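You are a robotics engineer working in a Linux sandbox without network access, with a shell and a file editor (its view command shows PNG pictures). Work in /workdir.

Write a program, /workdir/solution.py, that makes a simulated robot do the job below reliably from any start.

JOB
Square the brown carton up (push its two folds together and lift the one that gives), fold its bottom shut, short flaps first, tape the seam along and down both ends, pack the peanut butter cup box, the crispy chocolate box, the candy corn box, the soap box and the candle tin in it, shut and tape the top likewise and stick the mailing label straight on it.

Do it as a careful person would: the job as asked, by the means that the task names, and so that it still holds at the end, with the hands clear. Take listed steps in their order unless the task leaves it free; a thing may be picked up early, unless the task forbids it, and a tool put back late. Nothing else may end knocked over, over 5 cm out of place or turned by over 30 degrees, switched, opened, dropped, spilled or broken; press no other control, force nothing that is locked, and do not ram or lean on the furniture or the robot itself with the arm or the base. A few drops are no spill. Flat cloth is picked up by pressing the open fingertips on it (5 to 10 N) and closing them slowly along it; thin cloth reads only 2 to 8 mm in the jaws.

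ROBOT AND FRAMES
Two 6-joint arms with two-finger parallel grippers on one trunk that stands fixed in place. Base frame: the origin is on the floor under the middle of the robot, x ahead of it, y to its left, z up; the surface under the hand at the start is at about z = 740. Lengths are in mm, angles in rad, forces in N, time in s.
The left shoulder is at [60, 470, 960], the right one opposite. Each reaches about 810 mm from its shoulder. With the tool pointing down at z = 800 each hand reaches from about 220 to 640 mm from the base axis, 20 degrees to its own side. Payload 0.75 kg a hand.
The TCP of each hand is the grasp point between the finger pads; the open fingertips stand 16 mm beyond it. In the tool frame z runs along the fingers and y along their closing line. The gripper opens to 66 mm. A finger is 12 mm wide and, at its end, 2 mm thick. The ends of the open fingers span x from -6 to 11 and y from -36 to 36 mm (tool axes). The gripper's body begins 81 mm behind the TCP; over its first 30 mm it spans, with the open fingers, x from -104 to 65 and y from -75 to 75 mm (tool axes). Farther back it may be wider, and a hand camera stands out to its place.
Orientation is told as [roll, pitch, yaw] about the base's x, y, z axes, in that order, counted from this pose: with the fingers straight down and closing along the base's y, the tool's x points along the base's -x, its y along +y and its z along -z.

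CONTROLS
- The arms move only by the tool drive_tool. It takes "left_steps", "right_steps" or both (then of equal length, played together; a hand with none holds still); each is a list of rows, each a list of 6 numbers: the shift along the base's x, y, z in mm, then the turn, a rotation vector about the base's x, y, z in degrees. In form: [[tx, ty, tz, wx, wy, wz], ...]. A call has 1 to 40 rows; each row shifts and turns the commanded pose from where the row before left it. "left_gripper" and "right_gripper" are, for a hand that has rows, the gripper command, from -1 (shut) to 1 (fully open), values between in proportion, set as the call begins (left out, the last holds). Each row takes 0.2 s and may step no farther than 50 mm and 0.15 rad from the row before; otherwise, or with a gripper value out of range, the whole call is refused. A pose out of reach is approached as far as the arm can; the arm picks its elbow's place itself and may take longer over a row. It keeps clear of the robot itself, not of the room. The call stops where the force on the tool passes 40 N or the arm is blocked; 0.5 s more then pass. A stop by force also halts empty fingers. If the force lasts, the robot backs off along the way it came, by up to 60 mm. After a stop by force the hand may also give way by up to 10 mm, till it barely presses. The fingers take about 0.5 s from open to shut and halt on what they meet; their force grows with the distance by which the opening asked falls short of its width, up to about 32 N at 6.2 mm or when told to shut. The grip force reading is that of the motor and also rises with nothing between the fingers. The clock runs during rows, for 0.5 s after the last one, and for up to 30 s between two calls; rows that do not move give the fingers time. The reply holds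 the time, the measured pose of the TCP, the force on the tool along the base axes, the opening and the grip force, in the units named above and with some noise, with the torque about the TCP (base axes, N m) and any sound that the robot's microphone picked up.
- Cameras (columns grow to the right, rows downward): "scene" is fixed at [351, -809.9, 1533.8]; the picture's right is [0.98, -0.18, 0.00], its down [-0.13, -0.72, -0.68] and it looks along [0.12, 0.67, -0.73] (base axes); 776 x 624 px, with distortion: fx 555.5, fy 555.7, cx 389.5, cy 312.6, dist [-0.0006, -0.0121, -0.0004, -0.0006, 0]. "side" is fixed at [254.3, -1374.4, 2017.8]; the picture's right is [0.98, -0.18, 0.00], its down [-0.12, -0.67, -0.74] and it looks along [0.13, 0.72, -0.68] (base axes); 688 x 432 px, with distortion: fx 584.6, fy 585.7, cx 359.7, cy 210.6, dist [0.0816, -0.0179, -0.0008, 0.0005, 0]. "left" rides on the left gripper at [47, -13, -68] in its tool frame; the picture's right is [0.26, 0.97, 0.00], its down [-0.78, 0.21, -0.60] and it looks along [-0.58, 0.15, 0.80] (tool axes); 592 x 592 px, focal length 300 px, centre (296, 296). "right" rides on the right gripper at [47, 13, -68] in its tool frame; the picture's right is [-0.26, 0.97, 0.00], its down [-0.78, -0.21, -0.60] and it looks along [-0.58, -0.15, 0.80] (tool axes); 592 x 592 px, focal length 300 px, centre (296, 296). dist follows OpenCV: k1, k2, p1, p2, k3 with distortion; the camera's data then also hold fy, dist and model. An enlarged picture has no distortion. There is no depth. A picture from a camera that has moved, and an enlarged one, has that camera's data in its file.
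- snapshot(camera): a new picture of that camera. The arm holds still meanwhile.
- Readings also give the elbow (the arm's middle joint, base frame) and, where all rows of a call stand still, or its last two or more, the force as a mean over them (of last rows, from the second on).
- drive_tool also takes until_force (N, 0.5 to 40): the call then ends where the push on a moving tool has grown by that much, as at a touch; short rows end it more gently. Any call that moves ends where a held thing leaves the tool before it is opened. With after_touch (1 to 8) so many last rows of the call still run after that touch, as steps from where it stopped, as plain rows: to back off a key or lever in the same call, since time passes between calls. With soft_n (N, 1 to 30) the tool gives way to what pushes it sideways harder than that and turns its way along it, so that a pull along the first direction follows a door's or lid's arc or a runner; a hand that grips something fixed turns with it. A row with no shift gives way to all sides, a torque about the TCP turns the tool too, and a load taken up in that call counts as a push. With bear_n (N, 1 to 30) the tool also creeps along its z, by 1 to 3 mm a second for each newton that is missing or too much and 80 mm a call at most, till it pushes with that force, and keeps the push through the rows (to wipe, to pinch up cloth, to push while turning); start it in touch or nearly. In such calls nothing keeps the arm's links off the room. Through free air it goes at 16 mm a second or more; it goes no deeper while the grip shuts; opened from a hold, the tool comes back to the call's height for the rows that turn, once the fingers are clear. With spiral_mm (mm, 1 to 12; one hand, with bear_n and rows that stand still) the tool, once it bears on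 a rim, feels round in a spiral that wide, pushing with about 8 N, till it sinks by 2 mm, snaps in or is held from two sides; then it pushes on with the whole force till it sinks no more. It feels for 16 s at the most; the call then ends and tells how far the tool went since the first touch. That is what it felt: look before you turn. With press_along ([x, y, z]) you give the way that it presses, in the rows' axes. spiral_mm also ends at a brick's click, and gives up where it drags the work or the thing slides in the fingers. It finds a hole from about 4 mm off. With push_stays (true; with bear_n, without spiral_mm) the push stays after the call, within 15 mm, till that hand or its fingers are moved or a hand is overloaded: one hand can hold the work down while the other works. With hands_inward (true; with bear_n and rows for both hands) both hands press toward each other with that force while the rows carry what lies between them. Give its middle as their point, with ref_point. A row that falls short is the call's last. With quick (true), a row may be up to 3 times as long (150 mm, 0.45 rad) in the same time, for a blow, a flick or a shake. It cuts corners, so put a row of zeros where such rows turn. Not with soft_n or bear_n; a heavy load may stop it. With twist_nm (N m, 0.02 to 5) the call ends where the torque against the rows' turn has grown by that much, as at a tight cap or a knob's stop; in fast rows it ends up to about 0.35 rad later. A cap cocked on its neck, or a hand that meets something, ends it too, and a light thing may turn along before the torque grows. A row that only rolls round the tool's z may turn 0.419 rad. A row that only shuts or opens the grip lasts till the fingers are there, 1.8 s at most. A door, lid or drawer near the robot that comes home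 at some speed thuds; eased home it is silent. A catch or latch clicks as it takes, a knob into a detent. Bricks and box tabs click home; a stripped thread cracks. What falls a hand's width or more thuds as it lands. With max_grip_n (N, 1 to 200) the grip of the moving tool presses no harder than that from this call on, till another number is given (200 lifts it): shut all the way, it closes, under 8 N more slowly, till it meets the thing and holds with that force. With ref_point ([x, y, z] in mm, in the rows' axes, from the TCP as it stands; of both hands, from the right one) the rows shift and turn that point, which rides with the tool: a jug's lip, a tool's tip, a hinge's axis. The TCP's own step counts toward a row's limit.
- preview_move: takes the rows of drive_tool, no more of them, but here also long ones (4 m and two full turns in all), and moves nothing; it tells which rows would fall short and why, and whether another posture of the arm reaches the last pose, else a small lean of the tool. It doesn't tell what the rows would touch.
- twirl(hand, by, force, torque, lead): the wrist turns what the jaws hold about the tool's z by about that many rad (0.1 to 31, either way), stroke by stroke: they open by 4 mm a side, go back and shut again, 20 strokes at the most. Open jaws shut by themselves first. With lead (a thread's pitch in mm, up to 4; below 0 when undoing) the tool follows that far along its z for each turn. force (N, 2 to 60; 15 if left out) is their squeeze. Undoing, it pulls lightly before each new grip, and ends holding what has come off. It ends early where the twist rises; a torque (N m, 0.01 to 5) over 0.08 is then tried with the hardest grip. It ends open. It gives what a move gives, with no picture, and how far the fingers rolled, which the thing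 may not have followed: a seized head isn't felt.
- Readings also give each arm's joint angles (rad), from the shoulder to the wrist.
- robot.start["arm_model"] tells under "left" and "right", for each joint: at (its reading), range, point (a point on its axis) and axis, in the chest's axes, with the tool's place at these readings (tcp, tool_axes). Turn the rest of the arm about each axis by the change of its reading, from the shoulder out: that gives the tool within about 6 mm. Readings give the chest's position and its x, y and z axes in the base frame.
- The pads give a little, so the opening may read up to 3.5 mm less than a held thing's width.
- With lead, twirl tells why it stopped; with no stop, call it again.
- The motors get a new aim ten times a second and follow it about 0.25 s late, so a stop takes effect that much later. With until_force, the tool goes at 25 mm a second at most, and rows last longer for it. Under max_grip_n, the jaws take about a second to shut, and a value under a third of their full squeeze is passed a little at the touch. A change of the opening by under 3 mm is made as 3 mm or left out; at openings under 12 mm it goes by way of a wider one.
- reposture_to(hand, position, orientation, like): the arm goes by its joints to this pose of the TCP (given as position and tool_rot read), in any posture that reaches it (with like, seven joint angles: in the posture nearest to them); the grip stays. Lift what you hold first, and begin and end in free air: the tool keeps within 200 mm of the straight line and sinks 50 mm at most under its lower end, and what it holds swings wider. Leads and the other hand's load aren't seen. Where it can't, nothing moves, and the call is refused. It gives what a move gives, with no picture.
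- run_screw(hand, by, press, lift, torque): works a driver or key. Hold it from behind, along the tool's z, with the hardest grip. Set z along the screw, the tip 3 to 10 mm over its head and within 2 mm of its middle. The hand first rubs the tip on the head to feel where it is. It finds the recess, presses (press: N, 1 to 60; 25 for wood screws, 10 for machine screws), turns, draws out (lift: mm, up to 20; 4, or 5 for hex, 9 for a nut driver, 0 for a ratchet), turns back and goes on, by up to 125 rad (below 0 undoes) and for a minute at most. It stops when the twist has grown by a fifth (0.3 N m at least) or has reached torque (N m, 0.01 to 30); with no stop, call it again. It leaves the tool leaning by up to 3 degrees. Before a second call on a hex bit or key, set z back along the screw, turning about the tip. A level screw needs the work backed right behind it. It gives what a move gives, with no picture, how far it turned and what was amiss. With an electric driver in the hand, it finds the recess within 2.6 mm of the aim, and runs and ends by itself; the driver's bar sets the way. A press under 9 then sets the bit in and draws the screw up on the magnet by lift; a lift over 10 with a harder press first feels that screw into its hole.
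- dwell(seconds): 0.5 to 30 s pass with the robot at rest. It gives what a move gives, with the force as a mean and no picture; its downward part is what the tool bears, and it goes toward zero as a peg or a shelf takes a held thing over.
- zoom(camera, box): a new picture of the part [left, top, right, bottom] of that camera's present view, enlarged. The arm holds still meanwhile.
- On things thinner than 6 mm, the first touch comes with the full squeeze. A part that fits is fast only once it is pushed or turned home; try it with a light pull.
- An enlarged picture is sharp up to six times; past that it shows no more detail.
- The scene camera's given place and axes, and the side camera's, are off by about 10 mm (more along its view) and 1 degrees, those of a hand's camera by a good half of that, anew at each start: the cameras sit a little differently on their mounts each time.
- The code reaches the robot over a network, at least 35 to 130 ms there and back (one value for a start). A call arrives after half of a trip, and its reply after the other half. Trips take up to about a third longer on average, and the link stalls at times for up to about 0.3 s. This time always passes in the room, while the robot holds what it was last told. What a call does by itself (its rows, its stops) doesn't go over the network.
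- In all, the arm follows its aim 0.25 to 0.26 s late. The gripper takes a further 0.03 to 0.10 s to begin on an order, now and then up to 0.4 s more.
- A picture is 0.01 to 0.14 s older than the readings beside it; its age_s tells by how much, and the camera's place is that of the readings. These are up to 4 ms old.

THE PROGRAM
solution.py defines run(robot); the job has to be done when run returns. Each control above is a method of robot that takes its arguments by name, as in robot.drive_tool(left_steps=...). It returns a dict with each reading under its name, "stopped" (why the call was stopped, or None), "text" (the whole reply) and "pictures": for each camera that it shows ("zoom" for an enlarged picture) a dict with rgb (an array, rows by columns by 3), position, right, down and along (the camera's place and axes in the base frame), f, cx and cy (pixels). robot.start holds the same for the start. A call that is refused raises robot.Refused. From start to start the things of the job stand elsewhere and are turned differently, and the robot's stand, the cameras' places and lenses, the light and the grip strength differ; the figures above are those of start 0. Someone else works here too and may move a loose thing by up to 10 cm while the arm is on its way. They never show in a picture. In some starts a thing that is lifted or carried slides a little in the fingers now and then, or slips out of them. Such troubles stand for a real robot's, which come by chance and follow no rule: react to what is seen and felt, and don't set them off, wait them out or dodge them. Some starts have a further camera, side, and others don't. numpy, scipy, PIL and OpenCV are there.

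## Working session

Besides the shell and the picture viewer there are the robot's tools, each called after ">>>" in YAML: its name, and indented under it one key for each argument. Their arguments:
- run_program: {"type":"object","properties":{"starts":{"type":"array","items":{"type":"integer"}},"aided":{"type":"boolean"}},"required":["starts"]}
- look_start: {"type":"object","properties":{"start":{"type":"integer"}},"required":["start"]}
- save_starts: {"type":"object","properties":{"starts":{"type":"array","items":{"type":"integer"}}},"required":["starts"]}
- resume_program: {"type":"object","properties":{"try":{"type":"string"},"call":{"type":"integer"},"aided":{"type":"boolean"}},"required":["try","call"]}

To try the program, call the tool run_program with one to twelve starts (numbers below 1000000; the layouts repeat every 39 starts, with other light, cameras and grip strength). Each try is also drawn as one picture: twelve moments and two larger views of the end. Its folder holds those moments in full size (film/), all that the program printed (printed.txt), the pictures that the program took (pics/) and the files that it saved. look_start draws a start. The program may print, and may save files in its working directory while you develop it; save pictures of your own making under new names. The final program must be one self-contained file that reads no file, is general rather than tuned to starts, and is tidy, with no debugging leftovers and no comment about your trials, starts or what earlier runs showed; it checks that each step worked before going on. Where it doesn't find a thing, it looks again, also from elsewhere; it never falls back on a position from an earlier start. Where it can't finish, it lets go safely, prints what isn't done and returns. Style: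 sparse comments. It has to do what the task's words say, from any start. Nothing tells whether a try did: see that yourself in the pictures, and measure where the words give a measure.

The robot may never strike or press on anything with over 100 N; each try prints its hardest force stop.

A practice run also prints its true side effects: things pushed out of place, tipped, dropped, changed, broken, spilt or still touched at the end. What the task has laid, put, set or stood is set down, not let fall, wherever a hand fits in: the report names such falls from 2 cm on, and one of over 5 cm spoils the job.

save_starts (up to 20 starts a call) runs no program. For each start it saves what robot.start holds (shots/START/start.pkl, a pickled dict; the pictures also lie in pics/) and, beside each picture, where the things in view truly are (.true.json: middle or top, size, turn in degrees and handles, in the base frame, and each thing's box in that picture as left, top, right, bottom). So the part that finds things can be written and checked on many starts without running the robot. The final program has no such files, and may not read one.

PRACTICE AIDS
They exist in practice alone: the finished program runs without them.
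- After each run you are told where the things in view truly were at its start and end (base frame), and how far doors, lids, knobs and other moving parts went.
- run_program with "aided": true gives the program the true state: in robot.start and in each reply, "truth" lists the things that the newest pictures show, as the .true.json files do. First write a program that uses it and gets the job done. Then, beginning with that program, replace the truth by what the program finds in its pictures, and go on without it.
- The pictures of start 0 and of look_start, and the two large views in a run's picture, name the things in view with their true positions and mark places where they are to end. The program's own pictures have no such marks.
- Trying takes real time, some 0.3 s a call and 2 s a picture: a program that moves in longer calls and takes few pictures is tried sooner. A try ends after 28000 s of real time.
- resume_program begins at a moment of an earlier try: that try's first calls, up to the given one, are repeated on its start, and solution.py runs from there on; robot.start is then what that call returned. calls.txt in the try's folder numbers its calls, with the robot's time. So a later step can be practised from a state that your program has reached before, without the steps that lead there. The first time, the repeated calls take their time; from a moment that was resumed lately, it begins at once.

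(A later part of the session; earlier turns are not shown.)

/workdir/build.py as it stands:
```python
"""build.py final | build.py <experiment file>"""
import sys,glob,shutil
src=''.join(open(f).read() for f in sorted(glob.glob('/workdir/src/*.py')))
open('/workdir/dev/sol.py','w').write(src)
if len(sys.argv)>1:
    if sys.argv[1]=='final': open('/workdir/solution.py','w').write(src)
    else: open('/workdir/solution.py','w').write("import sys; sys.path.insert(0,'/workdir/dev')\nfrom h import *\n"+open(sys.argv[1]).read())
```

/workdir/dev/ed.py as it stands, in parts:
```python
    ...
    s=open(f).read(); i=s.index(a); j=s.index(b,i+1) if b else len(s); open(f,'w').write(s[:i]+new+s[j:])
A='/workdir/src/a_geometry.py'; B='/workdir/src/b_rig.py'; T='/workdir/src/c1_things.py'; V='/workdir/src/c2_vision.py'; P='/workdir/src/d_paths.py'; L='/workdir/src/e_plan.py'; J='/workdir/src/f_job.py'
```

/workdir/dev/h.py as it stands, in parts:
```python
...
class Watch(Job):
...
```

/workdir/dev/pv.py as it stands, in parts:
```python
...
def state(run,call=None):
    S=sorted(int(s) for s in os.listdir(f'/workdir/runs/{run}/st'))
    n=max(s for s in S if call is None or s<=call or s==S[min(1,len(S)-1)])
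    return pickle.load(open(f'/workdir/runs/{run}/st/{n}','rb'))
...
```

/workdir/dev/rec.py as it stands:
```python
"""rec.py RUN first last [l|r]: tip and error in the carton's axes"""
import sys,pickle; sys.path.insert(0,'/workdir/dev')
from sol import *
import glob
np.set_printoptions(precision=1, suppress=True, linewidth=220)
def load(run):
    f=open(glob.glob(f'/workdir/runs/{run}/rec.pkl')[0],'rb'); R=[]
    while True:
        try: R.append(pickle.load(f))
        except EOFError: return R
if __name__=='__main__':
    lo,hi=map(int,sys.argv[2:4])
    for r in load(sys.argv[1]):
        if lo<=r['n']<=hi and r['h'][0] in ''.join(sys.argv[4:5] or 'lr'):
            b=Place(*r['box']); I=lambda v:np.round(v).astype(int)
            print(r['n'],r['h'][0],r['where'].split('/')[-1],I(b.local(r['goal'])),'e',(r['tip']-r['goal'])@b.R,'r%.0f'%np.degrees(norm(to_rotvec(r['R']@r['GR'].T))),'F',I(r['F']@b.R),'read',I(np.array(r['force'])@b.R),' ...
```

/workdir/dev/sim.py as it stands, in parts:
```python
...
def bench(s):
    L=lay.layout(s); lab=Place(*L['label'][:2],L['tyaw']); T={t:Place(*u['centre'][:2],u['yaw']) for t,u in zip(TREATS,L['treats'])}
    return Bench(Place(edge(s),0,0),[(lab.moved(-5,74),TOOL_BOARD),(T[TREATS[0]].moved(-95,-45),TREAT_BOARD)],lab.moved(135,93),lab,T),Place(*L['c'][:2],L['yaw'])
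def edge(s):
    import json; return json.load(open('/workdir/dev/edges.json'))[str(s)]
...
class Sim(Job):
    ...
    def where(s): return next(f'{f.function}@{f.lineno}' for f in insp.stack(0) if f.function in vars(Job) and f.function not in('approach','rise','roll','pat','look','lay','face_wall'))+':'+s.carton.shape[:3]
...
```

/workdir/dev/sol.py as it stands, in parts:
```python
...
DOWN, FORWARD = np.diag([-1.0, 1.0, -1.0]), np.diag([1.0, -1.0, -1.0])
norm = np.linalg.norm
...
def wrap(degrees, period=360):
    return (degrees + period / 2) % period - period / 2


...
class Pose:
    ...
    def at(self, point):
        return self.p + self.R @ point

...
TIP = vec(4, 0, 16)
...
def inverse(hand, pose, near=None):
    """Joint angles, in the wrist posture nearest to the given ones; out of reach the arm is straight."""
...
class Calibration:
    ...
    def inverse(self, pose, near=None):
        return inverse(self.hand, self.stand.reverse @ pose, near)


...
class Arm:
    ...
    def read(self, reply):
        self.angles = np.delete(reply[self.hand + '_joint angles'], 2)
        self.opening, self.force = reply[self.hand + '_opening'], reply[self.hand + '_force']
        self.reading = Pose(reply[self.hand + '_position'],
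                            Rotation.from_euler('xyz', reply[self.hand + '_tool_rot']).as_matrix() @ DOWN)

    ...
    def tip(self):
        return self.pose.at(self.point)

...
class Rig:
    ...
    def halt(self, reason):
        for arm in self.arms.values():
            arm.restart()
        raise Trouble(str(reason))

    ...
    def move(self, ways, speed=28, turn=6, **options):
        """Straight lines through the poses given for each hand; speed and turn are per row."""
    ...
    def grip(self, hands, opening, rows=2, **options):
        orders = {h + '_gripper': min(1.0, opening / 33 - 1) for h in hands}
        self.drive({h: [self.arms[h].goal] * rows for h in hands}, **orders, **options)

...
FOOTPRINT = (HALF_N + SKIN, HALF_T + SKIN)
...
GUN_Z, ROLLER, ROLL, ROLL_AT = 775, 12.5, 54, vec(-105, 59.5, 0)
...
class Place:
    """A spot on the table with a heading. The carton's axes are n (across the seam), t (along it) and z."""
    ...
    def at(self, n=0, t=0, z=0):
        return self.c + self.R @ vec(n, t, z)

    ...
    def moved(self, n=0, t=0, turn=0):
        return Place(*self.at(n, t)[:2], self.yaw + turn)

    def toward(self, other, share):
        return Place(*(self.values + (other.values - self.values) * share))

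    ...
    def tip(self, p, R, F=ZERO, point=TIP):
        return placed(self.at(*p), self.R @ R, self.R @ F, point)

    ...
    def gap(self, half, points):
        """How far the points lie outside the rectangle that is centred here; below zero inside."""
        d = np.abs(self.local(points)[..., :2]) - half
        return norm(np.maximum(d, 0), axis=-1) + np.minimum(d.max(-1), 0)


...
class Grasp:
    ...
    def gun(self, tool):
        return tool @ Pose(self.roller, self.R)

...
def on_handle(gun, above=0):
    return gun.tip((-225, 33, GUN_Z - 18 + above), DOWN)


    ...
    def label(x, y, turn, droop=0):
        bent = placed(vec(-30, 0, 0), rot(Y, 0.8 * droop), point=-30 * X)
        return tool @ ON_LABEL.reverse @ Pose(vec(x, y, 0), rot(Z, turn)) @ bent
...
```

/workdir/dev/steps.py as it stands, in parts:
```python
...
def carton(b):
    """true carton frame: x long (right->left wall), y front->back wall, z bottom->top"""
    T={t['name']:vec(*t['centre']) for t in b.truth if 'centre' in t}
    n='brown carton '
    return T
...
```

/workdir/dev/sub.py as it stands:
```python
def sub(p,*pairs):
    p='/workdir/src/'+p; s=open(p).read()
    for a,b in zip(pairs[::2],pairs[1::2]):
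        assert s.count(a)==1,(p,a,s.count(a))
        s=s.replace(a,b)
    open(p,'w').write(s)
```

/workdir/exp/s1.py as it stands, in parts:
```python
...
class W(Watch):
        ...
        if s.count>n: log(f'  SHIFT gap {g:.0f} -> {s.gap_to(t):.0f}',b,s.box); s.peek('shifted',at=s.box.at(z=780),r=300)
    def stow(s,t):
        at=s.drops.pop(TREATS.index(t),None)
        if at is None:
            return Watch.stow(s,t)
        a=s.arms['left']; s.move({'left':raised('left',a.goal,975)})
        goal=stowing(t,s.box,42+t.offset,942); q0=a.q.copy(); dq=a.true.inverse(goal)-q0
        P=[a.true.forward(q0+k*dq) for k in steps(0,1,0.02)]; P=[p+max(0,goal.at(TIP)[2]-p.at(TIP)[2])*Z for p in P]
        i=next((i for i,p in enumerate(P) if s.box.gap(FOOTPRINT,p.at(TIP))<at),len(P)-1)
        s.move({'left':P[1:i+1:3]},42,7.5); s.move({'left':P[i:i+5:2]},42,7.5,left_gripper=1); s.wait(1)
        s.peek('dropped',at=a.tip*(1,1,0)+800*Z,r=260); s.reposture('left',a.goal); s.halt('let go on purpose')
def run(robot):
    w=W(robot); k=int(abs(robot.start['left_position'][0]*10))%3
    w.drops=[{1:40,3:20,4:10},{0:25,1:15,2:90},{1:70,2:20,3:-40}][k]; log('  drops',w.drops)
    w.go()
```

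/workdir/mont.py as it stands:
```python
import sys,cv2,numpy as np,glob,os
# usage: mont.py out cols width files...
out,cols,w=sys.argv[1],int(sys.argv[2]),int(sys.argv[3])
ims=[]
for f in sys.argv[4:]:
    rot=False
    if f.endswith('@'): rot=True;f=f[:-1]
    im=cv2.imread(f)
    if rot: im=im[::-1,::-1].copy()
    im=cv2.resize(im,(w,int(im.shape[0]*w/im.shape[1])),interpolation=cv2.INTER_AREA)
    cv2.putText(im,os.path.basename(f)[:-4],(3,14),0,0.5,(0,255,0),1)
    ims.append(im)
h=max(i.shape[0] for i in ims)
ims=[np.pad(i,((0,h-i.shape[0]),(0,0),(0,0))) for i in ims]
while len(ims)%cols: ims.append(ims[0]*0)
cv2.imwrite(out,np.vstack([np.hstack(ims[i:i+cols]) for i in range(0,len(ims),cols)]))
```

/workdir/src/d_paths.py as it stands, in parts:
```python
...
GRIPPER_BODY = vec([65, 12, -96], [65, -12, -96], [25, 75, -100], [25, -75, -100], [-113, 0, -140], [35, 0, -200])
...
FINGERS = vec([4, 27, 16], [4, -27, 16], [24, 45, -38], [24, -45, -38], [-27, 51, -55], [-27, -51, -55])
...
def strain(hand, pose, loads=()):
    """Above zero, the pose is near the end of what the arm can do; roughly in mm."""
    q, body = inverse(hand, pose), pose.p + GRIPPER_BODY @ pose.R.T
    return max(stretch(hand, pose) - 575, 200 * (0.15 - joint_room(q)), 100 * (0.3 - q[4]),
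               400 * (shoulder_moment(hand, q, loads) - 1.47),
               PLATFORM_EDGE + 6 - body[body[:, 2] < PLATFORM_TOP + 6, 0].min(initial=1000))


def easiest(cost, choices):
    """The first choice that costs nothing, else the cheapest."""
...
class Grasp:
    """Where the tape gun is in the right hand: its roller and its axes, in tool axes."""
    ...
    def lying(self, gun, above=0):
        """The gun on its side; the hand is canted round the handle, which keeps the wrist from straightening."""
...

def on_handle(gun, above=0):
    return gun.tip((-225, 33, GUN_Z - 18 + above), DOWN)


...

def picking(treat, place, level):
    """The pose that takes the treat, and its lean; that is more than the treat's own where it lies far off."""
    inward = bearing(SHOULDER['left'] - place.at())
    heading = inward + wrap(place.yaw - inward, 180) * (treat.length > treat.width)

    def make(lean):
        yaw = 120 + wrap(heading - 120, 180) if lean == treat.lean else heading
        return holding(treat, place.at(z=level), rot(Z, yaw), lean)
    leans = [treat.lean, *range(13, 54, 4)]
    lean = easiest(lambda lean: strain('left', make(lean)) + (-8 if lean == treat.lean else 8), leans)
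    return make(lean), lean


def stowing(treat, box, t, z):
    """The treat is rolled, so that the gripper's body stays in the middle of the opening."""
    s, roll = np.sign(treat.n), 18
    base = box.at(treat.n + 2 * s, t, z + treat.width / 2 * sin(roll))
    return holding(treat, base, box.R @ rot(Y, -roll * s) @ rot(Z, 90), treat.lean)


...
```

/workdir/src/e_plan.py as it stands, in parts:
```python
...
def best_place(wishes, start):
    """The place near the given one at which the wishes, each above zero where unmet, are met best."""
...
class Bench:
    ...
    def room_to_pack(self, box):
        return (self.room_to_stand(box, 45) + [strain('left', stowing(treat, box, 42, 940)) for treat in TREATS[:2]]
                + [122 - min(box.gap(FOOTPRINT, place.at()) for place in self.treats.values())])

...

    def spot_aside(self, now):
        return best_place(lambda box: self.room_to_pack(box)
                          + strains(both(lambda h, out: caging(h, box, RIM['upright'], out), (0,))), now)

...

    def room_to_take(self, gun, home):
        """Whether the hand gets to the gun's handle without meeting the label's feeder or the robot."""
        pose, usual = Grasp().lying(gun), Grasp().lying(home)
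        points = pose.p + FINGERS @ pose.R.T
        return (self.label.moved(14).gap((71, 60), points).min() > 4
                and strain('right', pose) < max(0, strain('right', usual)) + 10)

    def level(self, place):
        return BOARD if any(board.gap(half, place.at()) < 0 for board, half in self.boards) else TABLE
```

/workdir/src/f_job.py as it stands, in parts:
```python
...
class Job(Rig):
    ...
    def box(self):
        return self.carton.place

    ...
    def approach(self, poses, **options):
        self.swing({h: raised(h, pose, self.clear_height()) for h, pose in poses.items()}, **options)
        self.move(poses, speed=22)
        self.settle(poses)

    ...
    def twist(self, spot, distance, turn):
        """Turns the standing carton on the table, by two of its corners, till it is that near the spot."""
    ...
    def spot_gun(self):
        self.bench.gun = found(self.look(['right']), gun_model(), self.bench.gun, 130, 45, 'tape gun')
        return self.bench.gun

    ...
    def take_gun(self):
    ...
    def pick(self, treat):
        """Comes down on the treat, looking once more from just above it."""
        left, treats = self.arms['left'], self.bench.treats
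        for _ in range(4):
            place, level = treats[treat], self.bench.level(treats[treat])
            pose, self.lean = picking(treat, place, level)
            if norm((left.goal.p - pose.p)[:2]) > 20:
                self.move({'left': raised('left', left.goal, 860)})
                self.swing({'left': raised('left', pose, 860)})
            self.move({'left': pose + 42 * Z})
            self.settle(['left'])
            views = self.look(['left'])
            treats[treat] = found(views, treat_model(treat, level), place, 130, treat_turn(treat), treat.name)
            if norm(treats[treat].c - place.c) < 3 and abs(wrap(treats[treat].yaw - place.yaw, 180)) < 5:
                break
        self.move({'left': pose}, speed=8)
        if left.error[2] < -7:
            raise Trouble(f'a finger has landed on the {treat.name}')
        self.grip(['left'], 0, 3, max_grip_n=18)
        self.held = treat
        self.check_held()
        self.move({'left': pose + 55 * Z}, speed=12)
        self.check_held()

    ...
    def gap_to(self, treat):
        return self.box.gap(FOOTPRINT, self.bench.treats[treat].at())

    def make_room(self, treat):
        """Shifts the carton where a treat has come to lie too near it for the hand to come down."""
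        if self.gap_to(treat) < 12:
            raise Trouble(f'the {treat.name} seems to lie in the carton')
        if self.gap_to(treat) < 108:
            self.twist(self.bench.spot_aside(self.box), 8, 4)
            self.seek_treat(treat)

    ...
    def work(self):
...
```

```bash
cd /workdir; ./lg 138_start232 | sed -n '/tape the bottom/,/lay the carton/p' | cut -c1-190 | head -60; sed -n 296,400p src/f_job.py
```

```text
-- tape the bottom @105 t=235
  STOP 141 tape/take_gun stopped in row 12 (right hand): the held thing left the tool
  PRINT stopped in row 12 (right hand): the held thing left the tool
-- tape the bottom #1 @154 t=314
  [157] tape gun moved[ 72.5 -30.7] 15 s0.77 
  STOP 163 tape/take_gun/slide_gun_home stopped in row 11 (right hand): the force on the tool passed its limit at 45 N
  PRINT stopped in row 11 (right hand): the force on the tool passed its limit at 45 N
-- tape the bottom #2 @176 t=346
  STOP 185 tape/take_gun/slide_gun_home stopped in row 11 (right hand): the force on the tool passed its limit at 42 N
  PRINT stopped in row 11 (right hand): the force on the tool passed its limit at 42 N
-- tape the bottom #3 @198 t=375
  STOP 207 tape/take_gun/slide_gun_home stopped in row 11 (right hand): the force on the tool passed its limit at 44 N
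  PRINT stopped in row 11 (right hand): the force on the tool passed its limit at 44 N
-- tape the bottom #4 @220 t=404
  STOP 229 tape/take_gun/slide_gun_home stopped in row 11 (right hand): the force on the tool passed its limit at 42 N
  PRINT stopped in row 11 (right hand): the force on the tool passed its limit at 42 N
-- tape the bottom #5 @242 t=434
  STOP 251 tape/take_gun/slide_gun_home stopped in row 11 (right hand): the force on the tool passed its limit at 41 N
  PRINT stopped in row 11 (right hand): the force on the tool passed its limit at 41 N
-- tape the bottom #6 @264 t=463
  [280] tape gun moved[11.2  2.3] 0 s0.82 
  grasp 6.9 [ 1.   0.  -2.5]
  [355] bott [378.6 -19.3  59.9] d[-0.   0.4] 1 sl88 lL75 lR72 s0.39
  bare 0
  heard 303:r 304:r 305:r 308:r 309:r 310:r 313:rr 314:r 317:r 319:r 320:r 323:rr 335:r 337:r 338:r 339:S
-- lay the carton on its side @359 t=641
            self.move({'left': [free, free + 90 * box.t + 35 * Z], 'right': long('right', 90, press=4)}, speed=15)
            self.rise(['left'])
        else:
            self.approach({'right': long('right', first['right'], out=28)}, right_gripper=-1)
            self.move({'right': [long('right', angle, press=angle / 22) for angle in angles]}, speed=8)
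        self.approach({'left': long('left', first['left'], out=28)}, left_gripper=-1)
        angles = steps(first['left'], 90, 5)
        self.move({'left': [long('left', angle) for angle in angles],
                   'right': [long('right', 90, press=4, side=0.6 * balance(angle)) for angle in angles]}, speed=8)
        self.hold_long_flaps(t)

    def hold_long_flaps(self, t):
        box, rim = self.box, self.rim
        self.move(by_hand(lambda h: on_long_flap(h, box, rim, 90, press=2, t=t)))
        self.wait(10)
        self.move(both(lambda h, angle: on_long_flap(h, box, rim, angle, 6, t=t), steps(90, 40, 10)))
        self.inspect()

    # ------------------------------------------------------------ taping

    def spot_gun(self):
        self.bench.gun = found(self.look(['right']), gun_model(), self.bench.gun, 130, 45, 'tape gun')
        return self.bench.gun

    def reach_for_gun(self):
        """Comes down over the handle, looking from two heights; tells whether it can be taken where it lies."""
        if self.attempt:
            self.bench.gun = self.seek('right', 'tape gun', gun_model(), self.bench.gun, 90, 180)
        if self.bench.room_to_take(self.bench.gun, self.gun_home):
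            self.swing({'right': Grasp().lying(self.bench.gun, 150)}, right_gripper=1)
            gun = self.spot_gun()
            for _ in range(3):
                if self.bench.room_to_take(gun, self.gun_home):
                    self.move({'right': Grasp().lying(gun, 60)})
                    self.settle(['right'])
                    if gun.near(gun := self.spot_gun(), 8, 4):
                        return True
        return False

    def slide_gun_home(self):
        """Takes the gun's handle from straight above and draws it back to its place, the head sliding."""
        self.rise(['right'])
        self.approach({'right': on_handle(self.bench.gun, 75)}, right_gripper=1)
        gun, home = self.spot_gun(), self.gun_home
        self.move({'right': [on_handle(gun, 75), on_handle(gun)]}, speed=8, right_gripper=0.5)
        self.grip(['right'], 0, 5, max_grip_n=200)
        self.move({'right': [on_handle(gun.toward(home, share), 10) for share in (0, 0.5, 1)] + [on_handle(home, 2)]},
                  speed=6, turn=2)
        self.bench.gun = home
        self.grip(['right'], 50, 3)
        self.rise(['right'])

    def take_gun(self):
        if not self.reach_for_gun():
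            self.slide_gun_home()
            if not self.reach_for_gun():
                raise Trouble('there is no room to take the tape gun')
        right, plain, gun = self.arms['right'], Grasp(), self.bench.gun
        self.move({'right': plain.lying(gun, 40)}, speed=12, right_gripper=0.5)
        self.move({'right': plain.lying(gun, 10)}, speed=8)
        self.settle(['right'])
        self.move({'right': plain.lying(gun)}, speed=4)
        self.grip(['right'], 0, 5, max_grip_n=200)
        if not 17 < right.opening < 31:
            raise Trouble('the handle of the tape gun is not in the hand')
        self.grasp = Grasp(4)
        right.loads = self.grasp.loads
        self.move({'right': [plain.lying(gun, above) for above in (25, 60, 100, 150)]}, speed=10)

    def return_gun(self):
        right, grasp, plain, home, top = self.arms['right'], self.grasp, Grasp(), self.gun_home, self.rim + SKIN
        t, z = self.box.local(right.goal.at(grasp.roller))[1:]
        seated = right.point is not TIP
        if seated:
            way = [(t + 12 * np.sign(t), z + 18, np.interp(t, [-136, 136], [-10, 35]))]
            self.move({'right': grasp.rolling(self.box, *way[0])}, speed=6)
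            self.withdraw('left')
            if t > -110:
                way += [(t + 20, top + 40, 25), (0, top + 50, 20), (-110, top + 50, 10)]
            self.move({'right': [grasp.rolling(self.box, *point) for point in way]}, speed=20, turn=4)
        right.point = TIP
        self.swing({'right': plain.lying(home, 180 if seated else 260)}, 4, 40)
        self.move({'right': [plain.lying(home, above) for above in (180, 130, 85, 50)]}, speed=15)
        self.settle(['right'])
        self.move({'right': [plain.lying(home, above) for above in (25, 2)]}, speed=5)
        right.loads, self.grasp, self.bench.gun = [], None, home
        self.move({'right': right.goal})
        self.grip(['right'], 52, 4)
        self.move({'right': [plain.lying(home, above) for above in (30, 70, 120)]}, speed=15)

    def hold_gun(self, twist):
        right = self.arms['right']
        self.grasp = Grasp(self.grasp.pivot, self.grasp.slide, twist)
        right.point, right.loads = self.grasp.roller, self.grasp.loads

    def roll(self, points, force=ZERO, steer=()):
        """Rolls the gun through the points, the left hand pushing against it; the opening tells how far it twists."""
        left, right = self.arms.values()
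        self.move({'left': Pose(left.goal.p, left.goal.R, left.goal.F * Z - 0.7 * force[1] * self.box.t),
                   'right': [self.grasp.rolling(self.box, *point, force) for point in points]}, speed=5, turn=1.6)
        if right.error[2] > 14:
            raise Trouble('the roller has left its track')
        self.hold_gun(4.3 * np.clip(right.opening - self.snug, 0, 2.2) * np.sign(130 - points[-1][0]))
        self.correct('right', [self.box.n, *steer], 0.5)
```

```bash
cd /workdir && for s in 146 205 134 236; do echo == $s; ./lg 138_start$s | sed -n '/pack the pea/,/fold the top/p' | grep -v "heard\|PRINT stopped" | cut -c1-140 | head -24; done; grep -h "SHIFT" runs/138_*/log.txt | cut -c1-120
```

```text
== 146
-- pack the peanut butter cup box @261 t=552
  PRINT let go on purpose
-- pack the peanut butter cup box #1 @291 t=592
  area 0
  area 0
  area 0
  inside False
  [302] peanut bu moved[39.4 27.5] -45 s0.85 
  [315] upri [334.7 -30.1  24.3] d[ 6.3 -0.4] 4 sl90  s0.38
  [327] upri [329.9 -29.7  19.3] d[1.9 1.6] -1 sl90  s0.37
  SHIFT gap 33 -> 120 (368.8, 20.8) turned 0.4 (329.9, -29.7) turned 19.3
-- pack the crispy chocolate box @359 t=687
  PRINT let go on purpose
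-- pack the crispy chocolate box #1 @404 t=748
  area 0
  area 0
  area 0
  inside False
  [421] crispy ch moved[60.1 41. ] -85 s0.42 
  [431] upri [317.4 -55.7  23. ] d[2.1 1.2] 2 sl90  s0.36
  SHIFT gap 45 -> 73 (329.6, -30.3) turned 19.3 (317.4, -55.7) turned 23.0
  STOP 438 pack/fetch/pick stopped in row 3 (left hand): the force on the tool passed its limit at 50 N
-- pack the crispy chocolate box #2 @451 t=812
  inside False
== 205
-- pack the peanut butter cup box @250 t=527
-- pack the crispy chocolate box @281 t=574
  PRINT let go on purpose
-- pack the crispy chocolate box #1 @312 t=616
  area 25
  area 100
  area 0
  inside False
  [323] crispy ch moved[28.5 38.1] 85 s0.76 
  [334] upri [339.2 -10.3   9.1] d[ 3.2 -0. ] 4 sl92  s0.35
  SHIFT gap 75 -> 123 (367.8, 20.5) turned 1.5 (339.2, -10.3) turned 9.1
-- pack the candy corn box @366 t=691
  PRINT let go on purpose
-- pack the candy corn box #1 @396 t=733
  area 0
  area 350
  area 0
  inside False
  [407] candy cor moved[124.7  16.2] -39 s0.76 
  STOP 410 pack/fetch/pick stopped in row 3 (left hand): the force on the tool passed its limit at 42 N
  [423] upri [422.   16.6  -9.4] d[87.8 14.4] -19 sl92  s0.33
-- pack the candy corn box #2 @423 t=765
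  area 350
  area 350
== 134
-- pack the peanut butter cup box @237 t=522
-- pack the crispy chocolate box @284 t=588
  PRINT let go on purpose
-- pack the crispy chocolate box #1 @334 t=649
  inside False
  [337] crispy ch moved[ 9.4 24.1] -46 s0.76 
  [350] upri [329.5 -12.4   3.6] d[2.5 0.9] 2 sl92  s0.32
  SHIFT gap 78 -> 119 (369.0, 19.6) turned 0.7 (329.5, -12.4) turned 3.6
  [377] crispy ch moved[-6.3 -2.7] -1 s0.79 
  [382] upri [329.5 -12.7   3.6] d[-0.  -0.3] 0 sl92  s0.29
-- pack the candy corn box @382 t=718
  [391] candy cor moved[ 51.6 -16.9] -2 s0.92 
  PRINT let go on purpose
  [418] upri [330.1 -11.4   2.6] d[0.7 1.2] -1 sl92  s0.29
-- pack the candy corn box #1 @418 t=768
  [423] upri [330.1 -13.3   2.8] d[-0.1 -1.9] 0 sl92  s0.29
  area 0
  area 325
  area 25
  inside False
  PRINT the candy corn box is not to be seen
-- pack the candy corn box #2 @446 t=813
  [451] upri [329.1 -12.7   3.8] d[-0.3  0. ] 0 sl92  s0.29
  area 0
== 236
-- pack the peanut butter cup box @282 t=558
-- pack the crispy chocolate box @314 t=602
  PRINT let go on purpose
-- pack the crispy chocolate box #1 @344 t=641
  area 0
  area 175
  area 0
  inside False
  [355] crispy ch moved[76.6 98.4] 2 s0.55 
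  [362] crispy ch moved[-16.8   1.8] -3 s0.60 
-- pack the candy corn box @389 t=694
  [422] upri [359.9  12.    0.9] d[-1.6 -1.2] -1 sl92  s0.38
-- pack the soap box @422 t=735
  PRINT let go on purpose
  [454] upri [361.7  13.4   1.9] d[1.8 1.3] 1 sl92  s0.38
-- pack the soap box #1 @454 t=774
  area 0
  area 0
  area 0
  inside False
  [465] soap box moved[-10.3  48.1] 90 s0.84 
  [476] upri [295.5 -50.7   1.5] d[4.4 3.3] 1 sl90  s0.32
  SHIFT gap 43 -> 107 (361.7, 13.4) turned 1.9 (295.5, -50.7) turned 1.5
  STOP 495 pack/fetch/pick stopped in row 4 (left hand): the force on the tool passed its limit at 40 N
  SHIFT gap 78 -> 119 (369.0, 19.6) turned 0.7 (329.5, -12.4) turned 3.6
  SHIFT gap 33 -> 120 (368.8, 20.8) turned 0.4 (329.9, -29.7) turned 19.3
  SHIFT gap 45 -> 73 (329.6, -30.3) turned 19.3 (317.4, -55.7) turned 23.0
  SHIFT gap 72 -> 72 (319.0, -54.6) turned 23.8 (319.0, -54.6) turned 23.8
  SHIFT gap 73 -> 72 (318.4, -55.3) turned 23.7 (318.4, -55.3) turned 23.7
  SHIFT gap 72 -> 72 (317.7, -55.8) turned 23.1 (317.7, -55.8) turned 23.1
  SHIFT gap 72 -> 72 (317.9, -55.5) turned 23.1 (317.9, -55.5) turned 23.1
  SHIFT gap 73 -> 73 (317.6, -55.8) turned 23.2 (317.6, -55.8) turned 23.2
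  SHIFT gap 75 -> 122 (373.8, 18.0) turned 0.7 (306.1, -29.2) turned -0.5
  SHIFT gap 73 -> 99 (305.7, -29.8) turned -0.3 (295.2, -53.0) turned 0.8
  SHIFT gap 41 -> 118 (370.3, 17.5) turned 1.8 (341.9, -29.1) turned 25.3
  SHIFT gap 88 -> 120 (377.5, 25.5) turned -1.9 (357.3, 4.0) turned 1.8
  SHIFT gap 80 -> 115 (367.6, 21.2) turned 0.7 (353.2, -3.8) turned 9.0
  SHIFT gap 45 -> 110 (352.5, -4.0) turned 9.2 (354.2, -32.6) turned 38.8
  SHIFT gap 75 -> 123 (367.8, 20.5) turned 1.5 (339.2, -10.3) turned 9.1
  SHIFT gap 50 -> 120 (422.0, 17.2) turned -9.3 (372.8, 20.0) turned -2.9
  SHIFT gap 35 -> 128 (368.8, 19.3) turned 2.1 (311.7, 4.0) turned 17.1
  SHIFT gap 30 -> 105 (306.7, -5.1) turned 20.7 (333.5, -30.0) turned 71.7
  SHIFT gap 43 -> 107 (361.7, 13.4) turned 1.9 (295.5, -50.7) turned 1.5
  SHIFT gap 107 -> 108 (296.5, -50.5) turned 1.1 (296.5, -50.5) turned 1.1
  SHIFT gap 107 -> 108 (297.5, -50.1) turned 1.0 (297.5, -50.1) turned 1.0
```

```bash
cd /workdir && ./py dev/rec.py 138_start232 138 166 r | cut -c1-200; ./py dev/rec.py 138_start232 268 280 r | cut -c1-200; ./py dev/pv.py 138_start232 | tr -d ',' | tr ' ' '\n' | awk '$1>140 && $1<285' | paste -sd' '
```

```text
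138 r take_gun [-230 -144  766] e [-1.3  0.  -0.9] r0 F [0 0 0] read [1 1 1] o50 
139 r take_gun [-230 -144  756] e [-0.6  1.1 -1.1] r0 F [0 0 0] read [ 1 -1  1] o50 
140 r take_gun [-230 -144  756] e [-1.2  0.1 -1.2] r0 F [0 0 0] read [0 0 4] o22 
141 r take_gun [-233 -146  907] e [  4.9  -1.9 -36.5] r7 F [0 0 0] read [ 0 -1 -3] o0 
142 r let_go [-228 -148  870] e [ 0.4 -0.3  0.6] r0 F [0 0 0] read [ 1  0 -1] o0 
144 r let_go [-228 -148  870] e [ 0.7 -0.6  0.9] r0 F [0 0 0] read [ 0  1 -1] o10 
145 r let_go [-232 -132  899] e [ 3.5 -0.4  3.7] r1 F [0 0 0] read [ 1 -1 -3] o10 
146 r let_go [-232 -132  899] e [4.2 0.1 5.1] r1 F [0 0 0] read [ 0  0 -2] o66 
147 r rise [-232 -132 1008] e [4.  0.4 3.7] r1 F [0 0 0] read [ 0 -1 -2] o66 
148 r rise [-232 -132 1008] e [3.  0.1 4. ] r1 F [0 0 0] read [ 0  0 -2] o66 
149 r inspect [-171  -42 1123] e [-0.4 -1.3 10.5] r1 F [0 0 0] read [-3  1 -2] o66 
155 r seek [-251  -44 1028] e [-0.2 -0.  -3.6] r0 F [0 0 0] read [ 4 -1  0] o66 
158 r rise [-251  -44 1028] e [-0.8  0.1 -3.6] r0 F [0 0 0] read [ 4 -1  0] o66 
159 r approach [-305 -130 1008] e [-1.2  0.8 -1.1] r0 F [0 0 0] read [1 0 1] o66 
160 r approach [-305 -130  832] e [-1.4  0.6 -0.4] r0 F [0 0 0] read [ 1 -1  2] o66 
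163 r slide_gun_home [-304 -130  757] e [-2.  10.9  9.2] r5 F [0 0 0] read [ 1  0 -3] o50 
164 r let_go [-306 -120  766] e [-0.1 -0.2  2.1] r0 F [0 0 0] read [ 0  2 -2] o50 
166 r let_go [-306 -120  766] e [ 0.3 -0.9  2.4] r0 F [0 0 0] read [-1 -1  1] o60 
268 r rise [-275 -136 1028] e [-0.7  0.4 -0.8] r0 F [0 0 0] read [0 0 1] o66 
269 r approach [-304 -133 1008] e [-0.5 -0.2 -3.5] r1 F [0 0 0] read [ 2 -2  2] o66 
270 r approach [-304 -133  832] e [-1.7  0.3  0.1] r0 F [0 0 0] read [1 0 2] o66 
273 r slide_gun_home [-304 -133  757] e [-1.3 10.7  3.2] r4 F [0 0 0] read [-11  18  29] o49 
274 r slide_gun_home [-304 -133  757] e [-6.2  6.9 -0.7] r4 F [0 0 0] read [-9  7 16] o22 
275 r slide_gun_home [-261  -95  759] e [ 1.8 -0.2 -0. ] r0 F [0 0 0] read [-2  0  1] o22 
276 r slide_gun_home [-261  -95  759] e [ 2.2  0.  -0.4] r0 F [0 0 0] read [0 0 0] o50 
277 r rise [-261  -95 1008] e [ 0.2  0.5 -0.6] r0 F [0 0 0] read [ 0  0 -3] o50 
278 r seek [-246 -117 1028] e [-0.7 -0.1  1.1] r0 F [0 0 0] read [ 0  0 -1] o66 
153 154 157 162 175 176 179 184 197 198 201 206 219 220 223 228 241 242 245 250 263 264 267 272 280 283
```

```bash
cd /workdir && ./py dev/pv.py 138_start232 3 480 153 154 157 162 272 280; ./py - <<'EOF'
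import sys; sys.path.insert(0,'/workdir/dev')
import pv
st=pv.state('138_start232',200); B=st['bench']; print(B.gun.values, st['gun_home'].values, B.label.values, B.edge.values,[b[0].values for b in B.boards])
from sol import *
print(on_handle(B.gun).p, on_handle(B.gun).at(TIP))
EOF
```

```text
[ 561.49898775 -320.15796195   15.43720311] [ 551.9375     -322.8125        0.56135284] [ 4.17312500e+02 -4.16875000e+02  2.57446871e-01] [200.    0.    0.4] [array([ 411.69254692, -342.68874363,    0.58823117]), array([505.625     , 449.175     ,  -4.29451215])]
[ 339.68804723 -347.17474681  773.        ] [ 335.83235614 -348.23947507  757.        ]
```

View /workdir/v/a.png

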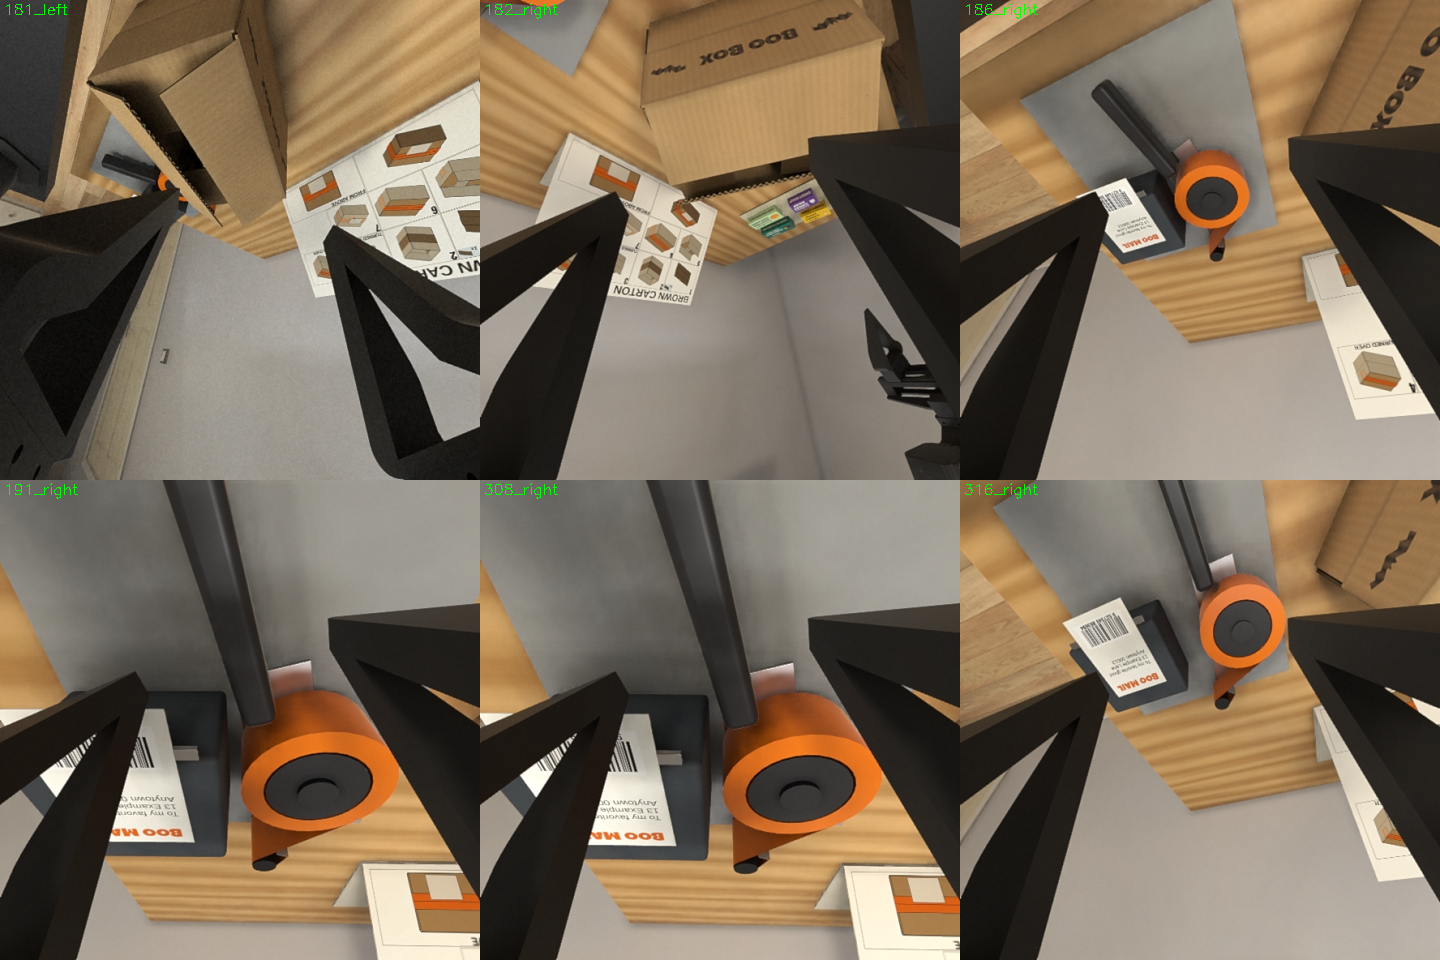

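```bash
cd /workdir && ./py dev/rec.py 138_start236 478 496 l | cut -c1-150; ./py dev/rec.py 138_start205 404 411 l | cut -c1-150; ls runs/138_start236/*.png runs/138_start205/*.png runs/138_start134/*.png; ./lg 138_start236 | sed -n '/soap box #1/,/soap box #3/p' | cut -c1-140; ./py dev/pv.py 138_start236 | tr -d ',' | tr ' ' '\n' | awk '$1>470 && $1<500' | paste -sd' '
```

```text
481 l pick [ 65 277 937] e [ 2.3  2.6 -1.7] r0 F [0 0 0] read [0 0 1] o66 
482 l pick [ 90 214 860] e [ 0.5  2.4 -0.1] r0 F [0 0 0] read [-4  3 -1] o66 
483 l pick [ 90 214 796] e [11.4 -3.6 18.7] r3 F [0 0 0] read [ 0  5 20] o66 
484 l pick [ 90 214 796] e [15.1 -8.4 14.9] r6 F [0 0 0] read [ 5  2 32] o66 
485 l pick [ 90 214 796] e [ 1.3 -9.3 13.8] r7 F [0 0 0] read [ 4 -1 28] o66 
486 l pick [ 90 214 796] e [-3.6 -9.2 12.7] r7 F [0 0 0] read [ 2 -7 27] o66 
489 l pick [ 88 210 796] e [-2.1 -5.9 12.6] r6 F [0 0 0] read [-4  6 33] o66 
490 l pick [ 88 210 796] e [-2.5 -5.4 12.1] r7 F [0 0 0] read [ 4 -5 29] o66 
491 l pick [ 88 210 796] e [-2.4 -6.2 12.6] r7 F [0 0 0] read [ 2 -6 28] o66 
492 l pick [ 88 210 796] e [-2.1 -5.9 12.6] r7 F [0 0 0] read [-3  0 31] o66 
495 l pick [ 88 210 754] e [  4.8 -10.   52.7] r9 F [0 0 0] read [0 0 4] o66 
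496 l let_go [ 93 200 807] e [-0.4  0.5 -0.1] r0 F [0 0 0] read [ 0  1 -2] o66 
405 l seek [ 68 157 937] e [-0.1  1.5 -3. ] r1 F [0 0 0] read [ 3 -5  0] o66 
408 l pick [ 68 157 937] e [-0.4  1.2 -2.7] r0 F [0 0 0] read [ 2 -4  0] o66 
409 l pick [208 101 860] e [-2.8  0.6 -1.5] r1 F [0 0 0] read [-5  5  0] o66 
410 l pick [208 101 796] e [  5.3 -13.4  45.7] r4 F [0 0 0] read [0 0 5] o66 
411 l let_go [213  87 842] e [0.2 0.5 1. ] r0 F [0 0 0] read [-1  1 -2] o66 
runs/138_start134/film.png
runs/138_start134/p320_dropped.png
runs/138_start134/p354_shifted.png
runs/138_start134/p404_dropped.png
runs/138_start205/film.png
runs/138_start205/p298_dropped.png
runs/138_start205/p338_shifted.png
runs/138_start205/p382_dropped.png
runs/138_start205/p460_shifted.png
runs/138_start205/p517_dropped.png
runs/138_start236/film.png
runs/138_start236/p330_dropped.png
runs/138_start236/p440_dropped.png
runs/138_start236/p480_shifted.png
runs/138_start236/p577_shifted.png
runs/138_start236/p643_shifted.png
-- pack the soap box #1 @454 t=774
  area 0
  area 0
  area 0
  inside False
  [465] soap box moved[-10.3  48.1] 90 s0.84 
  [476] upri [295.5 -50.7   1.5] d[4.4 3.3] 1 sl90  s0.32
  SHIFT gap 43 -> 107 (361.7, 13.4) turned 1.9 (295.5, -50.7) turned 1.5
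  STOP 495 pack/fetch/pick stopped in row 4 (left hand): the force on the tool passed its limit at 40 N
  PRINT stopped in row 4 (left hand): the force on the tool passed its limit at 40 N
-- pack the soap box #2 @508 t=842
  inside False
  STOP 526 pack/fetch/pick stopped in row 4 (left hand): the force on the tool passed its limit at 40 N
  PRINT stopped in row 4 (left hand): the force on the tool passed its limit at 40 N
-- pack the soap box #3 @539 t=873
475 476 479 488 494
```

```bash
cd /workdir && cat > dev/_e.py <<'EOF'
from sub import sub
sub('d_paths.py','''def on_handle(gun, above=0):
    return gun.tip((-225, 33, GUN_Z - 18 + above), DOWN)
''','''def on_handle(gun, back, above=0):
    return gun.tip((-back, 33, GUN_Z - 18 + above), DOWN)
''','''def picking(treat, place, level):
''','''def picking(treat, place, level, turn):
''','''yaw = 120 + wrap(heading - 120, 180) if lean''','''yaw = 120 + wrap(heading - 120, 180) + turn if lean''',
'''def stowing(treat''','''def clearance(box, pose):
    """How far the gripper's body stays from the standing carton."""
    return box.gap(FOOTPRINT, pose.p + GRIPPER_BODY @ pose.R.T).min()


def stowing(treat''')
sub('e_plan.py','''    def spot_aside(self, now):
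        return best_place(lambda box: self.room_to_pack(box)
''','''    def spot_aside(self, now, pose):
        return best_place(lambda box: self.room_to_pack(box) + [25 - clearance(box, pose)]
''','''    def room_to_take(self, gun, home):
        """Whether the hand gets to the gun's handle without meeting the label's feeder or the robot."""
        pose, usual = Grasp().lying(gun), Grasp().lying(home)
        points = pose.p + FINGERS @ pose.R.T
        return (self.label.moved(14).gap((71, 60), points).min() > 4
                and strain('right', pose) < max(0, strain('right', usual)) + 10)
''','''    def gripping(self, treat, box):
        """The hand is turned half round where that keeps it off the carton."""
        place = self.treats[treat]
        return easiest(lambda grip: 5 - clearance(box, grip[0]),
                       [picking(treat, place, self.level(place), turn) for turn in (0, 180)])

    def off_feeder(self, pose):
        return self.label.moved(14).gap((71, 60), pose.p + FINGERS @ pose.R.T).min()

    def room_to_take(self, gun, home):
        """Whether the hand gets to the gun's handle without meeting the label's feeder or the robot."""
        pose, usual = Grasp().lying(gun), Grasp().lying(home)
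        return self.off_feeder(pose) > 4 and strain('right', pose) < max(0, strain('right', usual)) + 10
''')
sub('f_job.py','''        self.approach({'right': on_handle(self.bench.gun, 75)}, right_gripper=1)
        gun, home = self.spot_gun(), self.gun_home
        self.move({'right': [on_handle(gun, 75), on_handle(gun)]}, speed=8, right_gripper=0.5)
        self.grip(['right'], 0, 5, max_grip_n=200)
        self.move({'right': [on_handle(gun.toward(home, share), 10) for share in (0, 0.5, 1)] + [on_handle(home, 2)]},
                  speed=6, turn=2)
''','''        self.approach({'right': on_handle(self.bench.gun, 225, 75)}, right_gripper=1)
        gun, home = self.spot_gun(), self.gun_home
        back = easiest(lambda back: 4 - self.bench.off_feeder(on_handle(gun, back)), range(225, 280, 10))
        self.move({'right': [on_handle(gun, back, 75), on_handle(gun, back)]}, speed=8, right_gripper=0.5)
        self.grip(['right'], 0, 5, max_grip_n=200)
        way = [on_handle(gun.toward(home, share), back, 10) for share in (0, 0.5, 1)]
        self.move({'right': way + [on_handle(home, back, 2)]}, speed=6, turn=2)
''','''            pose, self.lean = picking(treat, place, level)
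''','''            pose, self.lean = self.bench.gripping(treat, self.box)
''','''        if self.gap_to(treat) < 108:
            self.twist(self.bench.spot_aside(self.box), 8, 4)
''','''        pose, _ = self.bench.gripping(treat, self.box)
        if clearance(self.box, pose) < 5:
            self.twist(self.bench.spot_aside(self.box, pose), 8, 4)
''')
EOF
./py dev/_e.py && python3 build.py && cat > dev/t49.py <<'EOF'
import sys; sys.path.insert(0,'/workdir/dev')
from sim import *
Place.__repr__=lambda s: f'({s.c[0]:.0f}, {s.c[1]:.0f}, {s.yaw:.0f})'
class S(Sim):
    def drive(s,paths,**k):
        for h in paths:
            a=s.arms[h]
            if h+'_gripper' in k:
                o=(k[h+'_gripper']+1)*33; w=s.where()
                a.opening=22 if o==0 and 'take_gun' in w else s.target.width if o==0 and 'pick' in w else o
            g=paths[h][-1]; a.q=a.angles=inverse(h,g); a.goal=g
    def work_on(s,n,a):
        if "top's" in n: return False
        a(); return True
    def pick(s,t):
        p=s.bench.treats[t]; c=[clearance(s.box,picking(t,p,s.bench.level(p),k)[0]) for k in (0,180)]
        if c[0]<25: print(s.n,s.carton.shape,t.name[:8],p,np.round(c))
        Sim.pick(s,t)
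for n in map(int,sys.argv[1:]): S(n).work()
EOF
(./py dev/t49.py $(seq 0 19) > /tmp/a1 2>&1 & ./py dev/t49.py $(seq 20 38) > /tmp/a2 2>&1; wait); cat /tmp/a1 /tmp/a2 | tail -50
```

```text
20 upright peanut b (462, 267, -91) [ 9. 62.]
20 upright crispy c (369, 269, -89) [11. 67.]
```

```bash
cd /workdir && cat > dev/_e.py <<'EOF'
from sub import sub
sub('f_job.py','''            if norm((left.goal.p - pose.p)[:2]) > 20:
''','''            if norm((left.goal.p - pose.p)[:2]) > 20 or left.goal.R[:, 1] @ pose.R[:, 1] < 0:
''')
EOF
./py dev/_e.py && python3 - <<'EOF'
s=open('/workdir/exp/s1.py').read()
s=s.replace("[{1:40,3:20,4:10},{0:25,1:15,2:90},{1:70,2:20,3:-40}]","[{1:60,4:45},{0:50,2:90},{1:70,3:45}]")
s=s.replace("    def stow(s,t):",'''    def take_gun(s):
        Watch.take_gun(s)
        if not s.attempt:
            s.grip(['right'],40,2); s.grip(['right'],0,3); s.halt('gun let go on purpose')
    def slide_gun_home(s):
        log('  SLIDE',s.bench.gun,s.gun_home); Watch.slide_gun_home(s)
    def pick(s,t):
        p=s.bench.treats[t]; c=[clearance(s.box,picking(t,p,s.bench.level(p),k)[0]) for k in (0,180)]
        if c[0]<15: log('  CLEAR',np.round(c))
        Watch.pick(s,t)
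    def stow(s,t):''')
open('/workdir/exp/s1.py','w').write(s)
EOF
python3 build.py exp/s1.py
```

```text
(no output)
```

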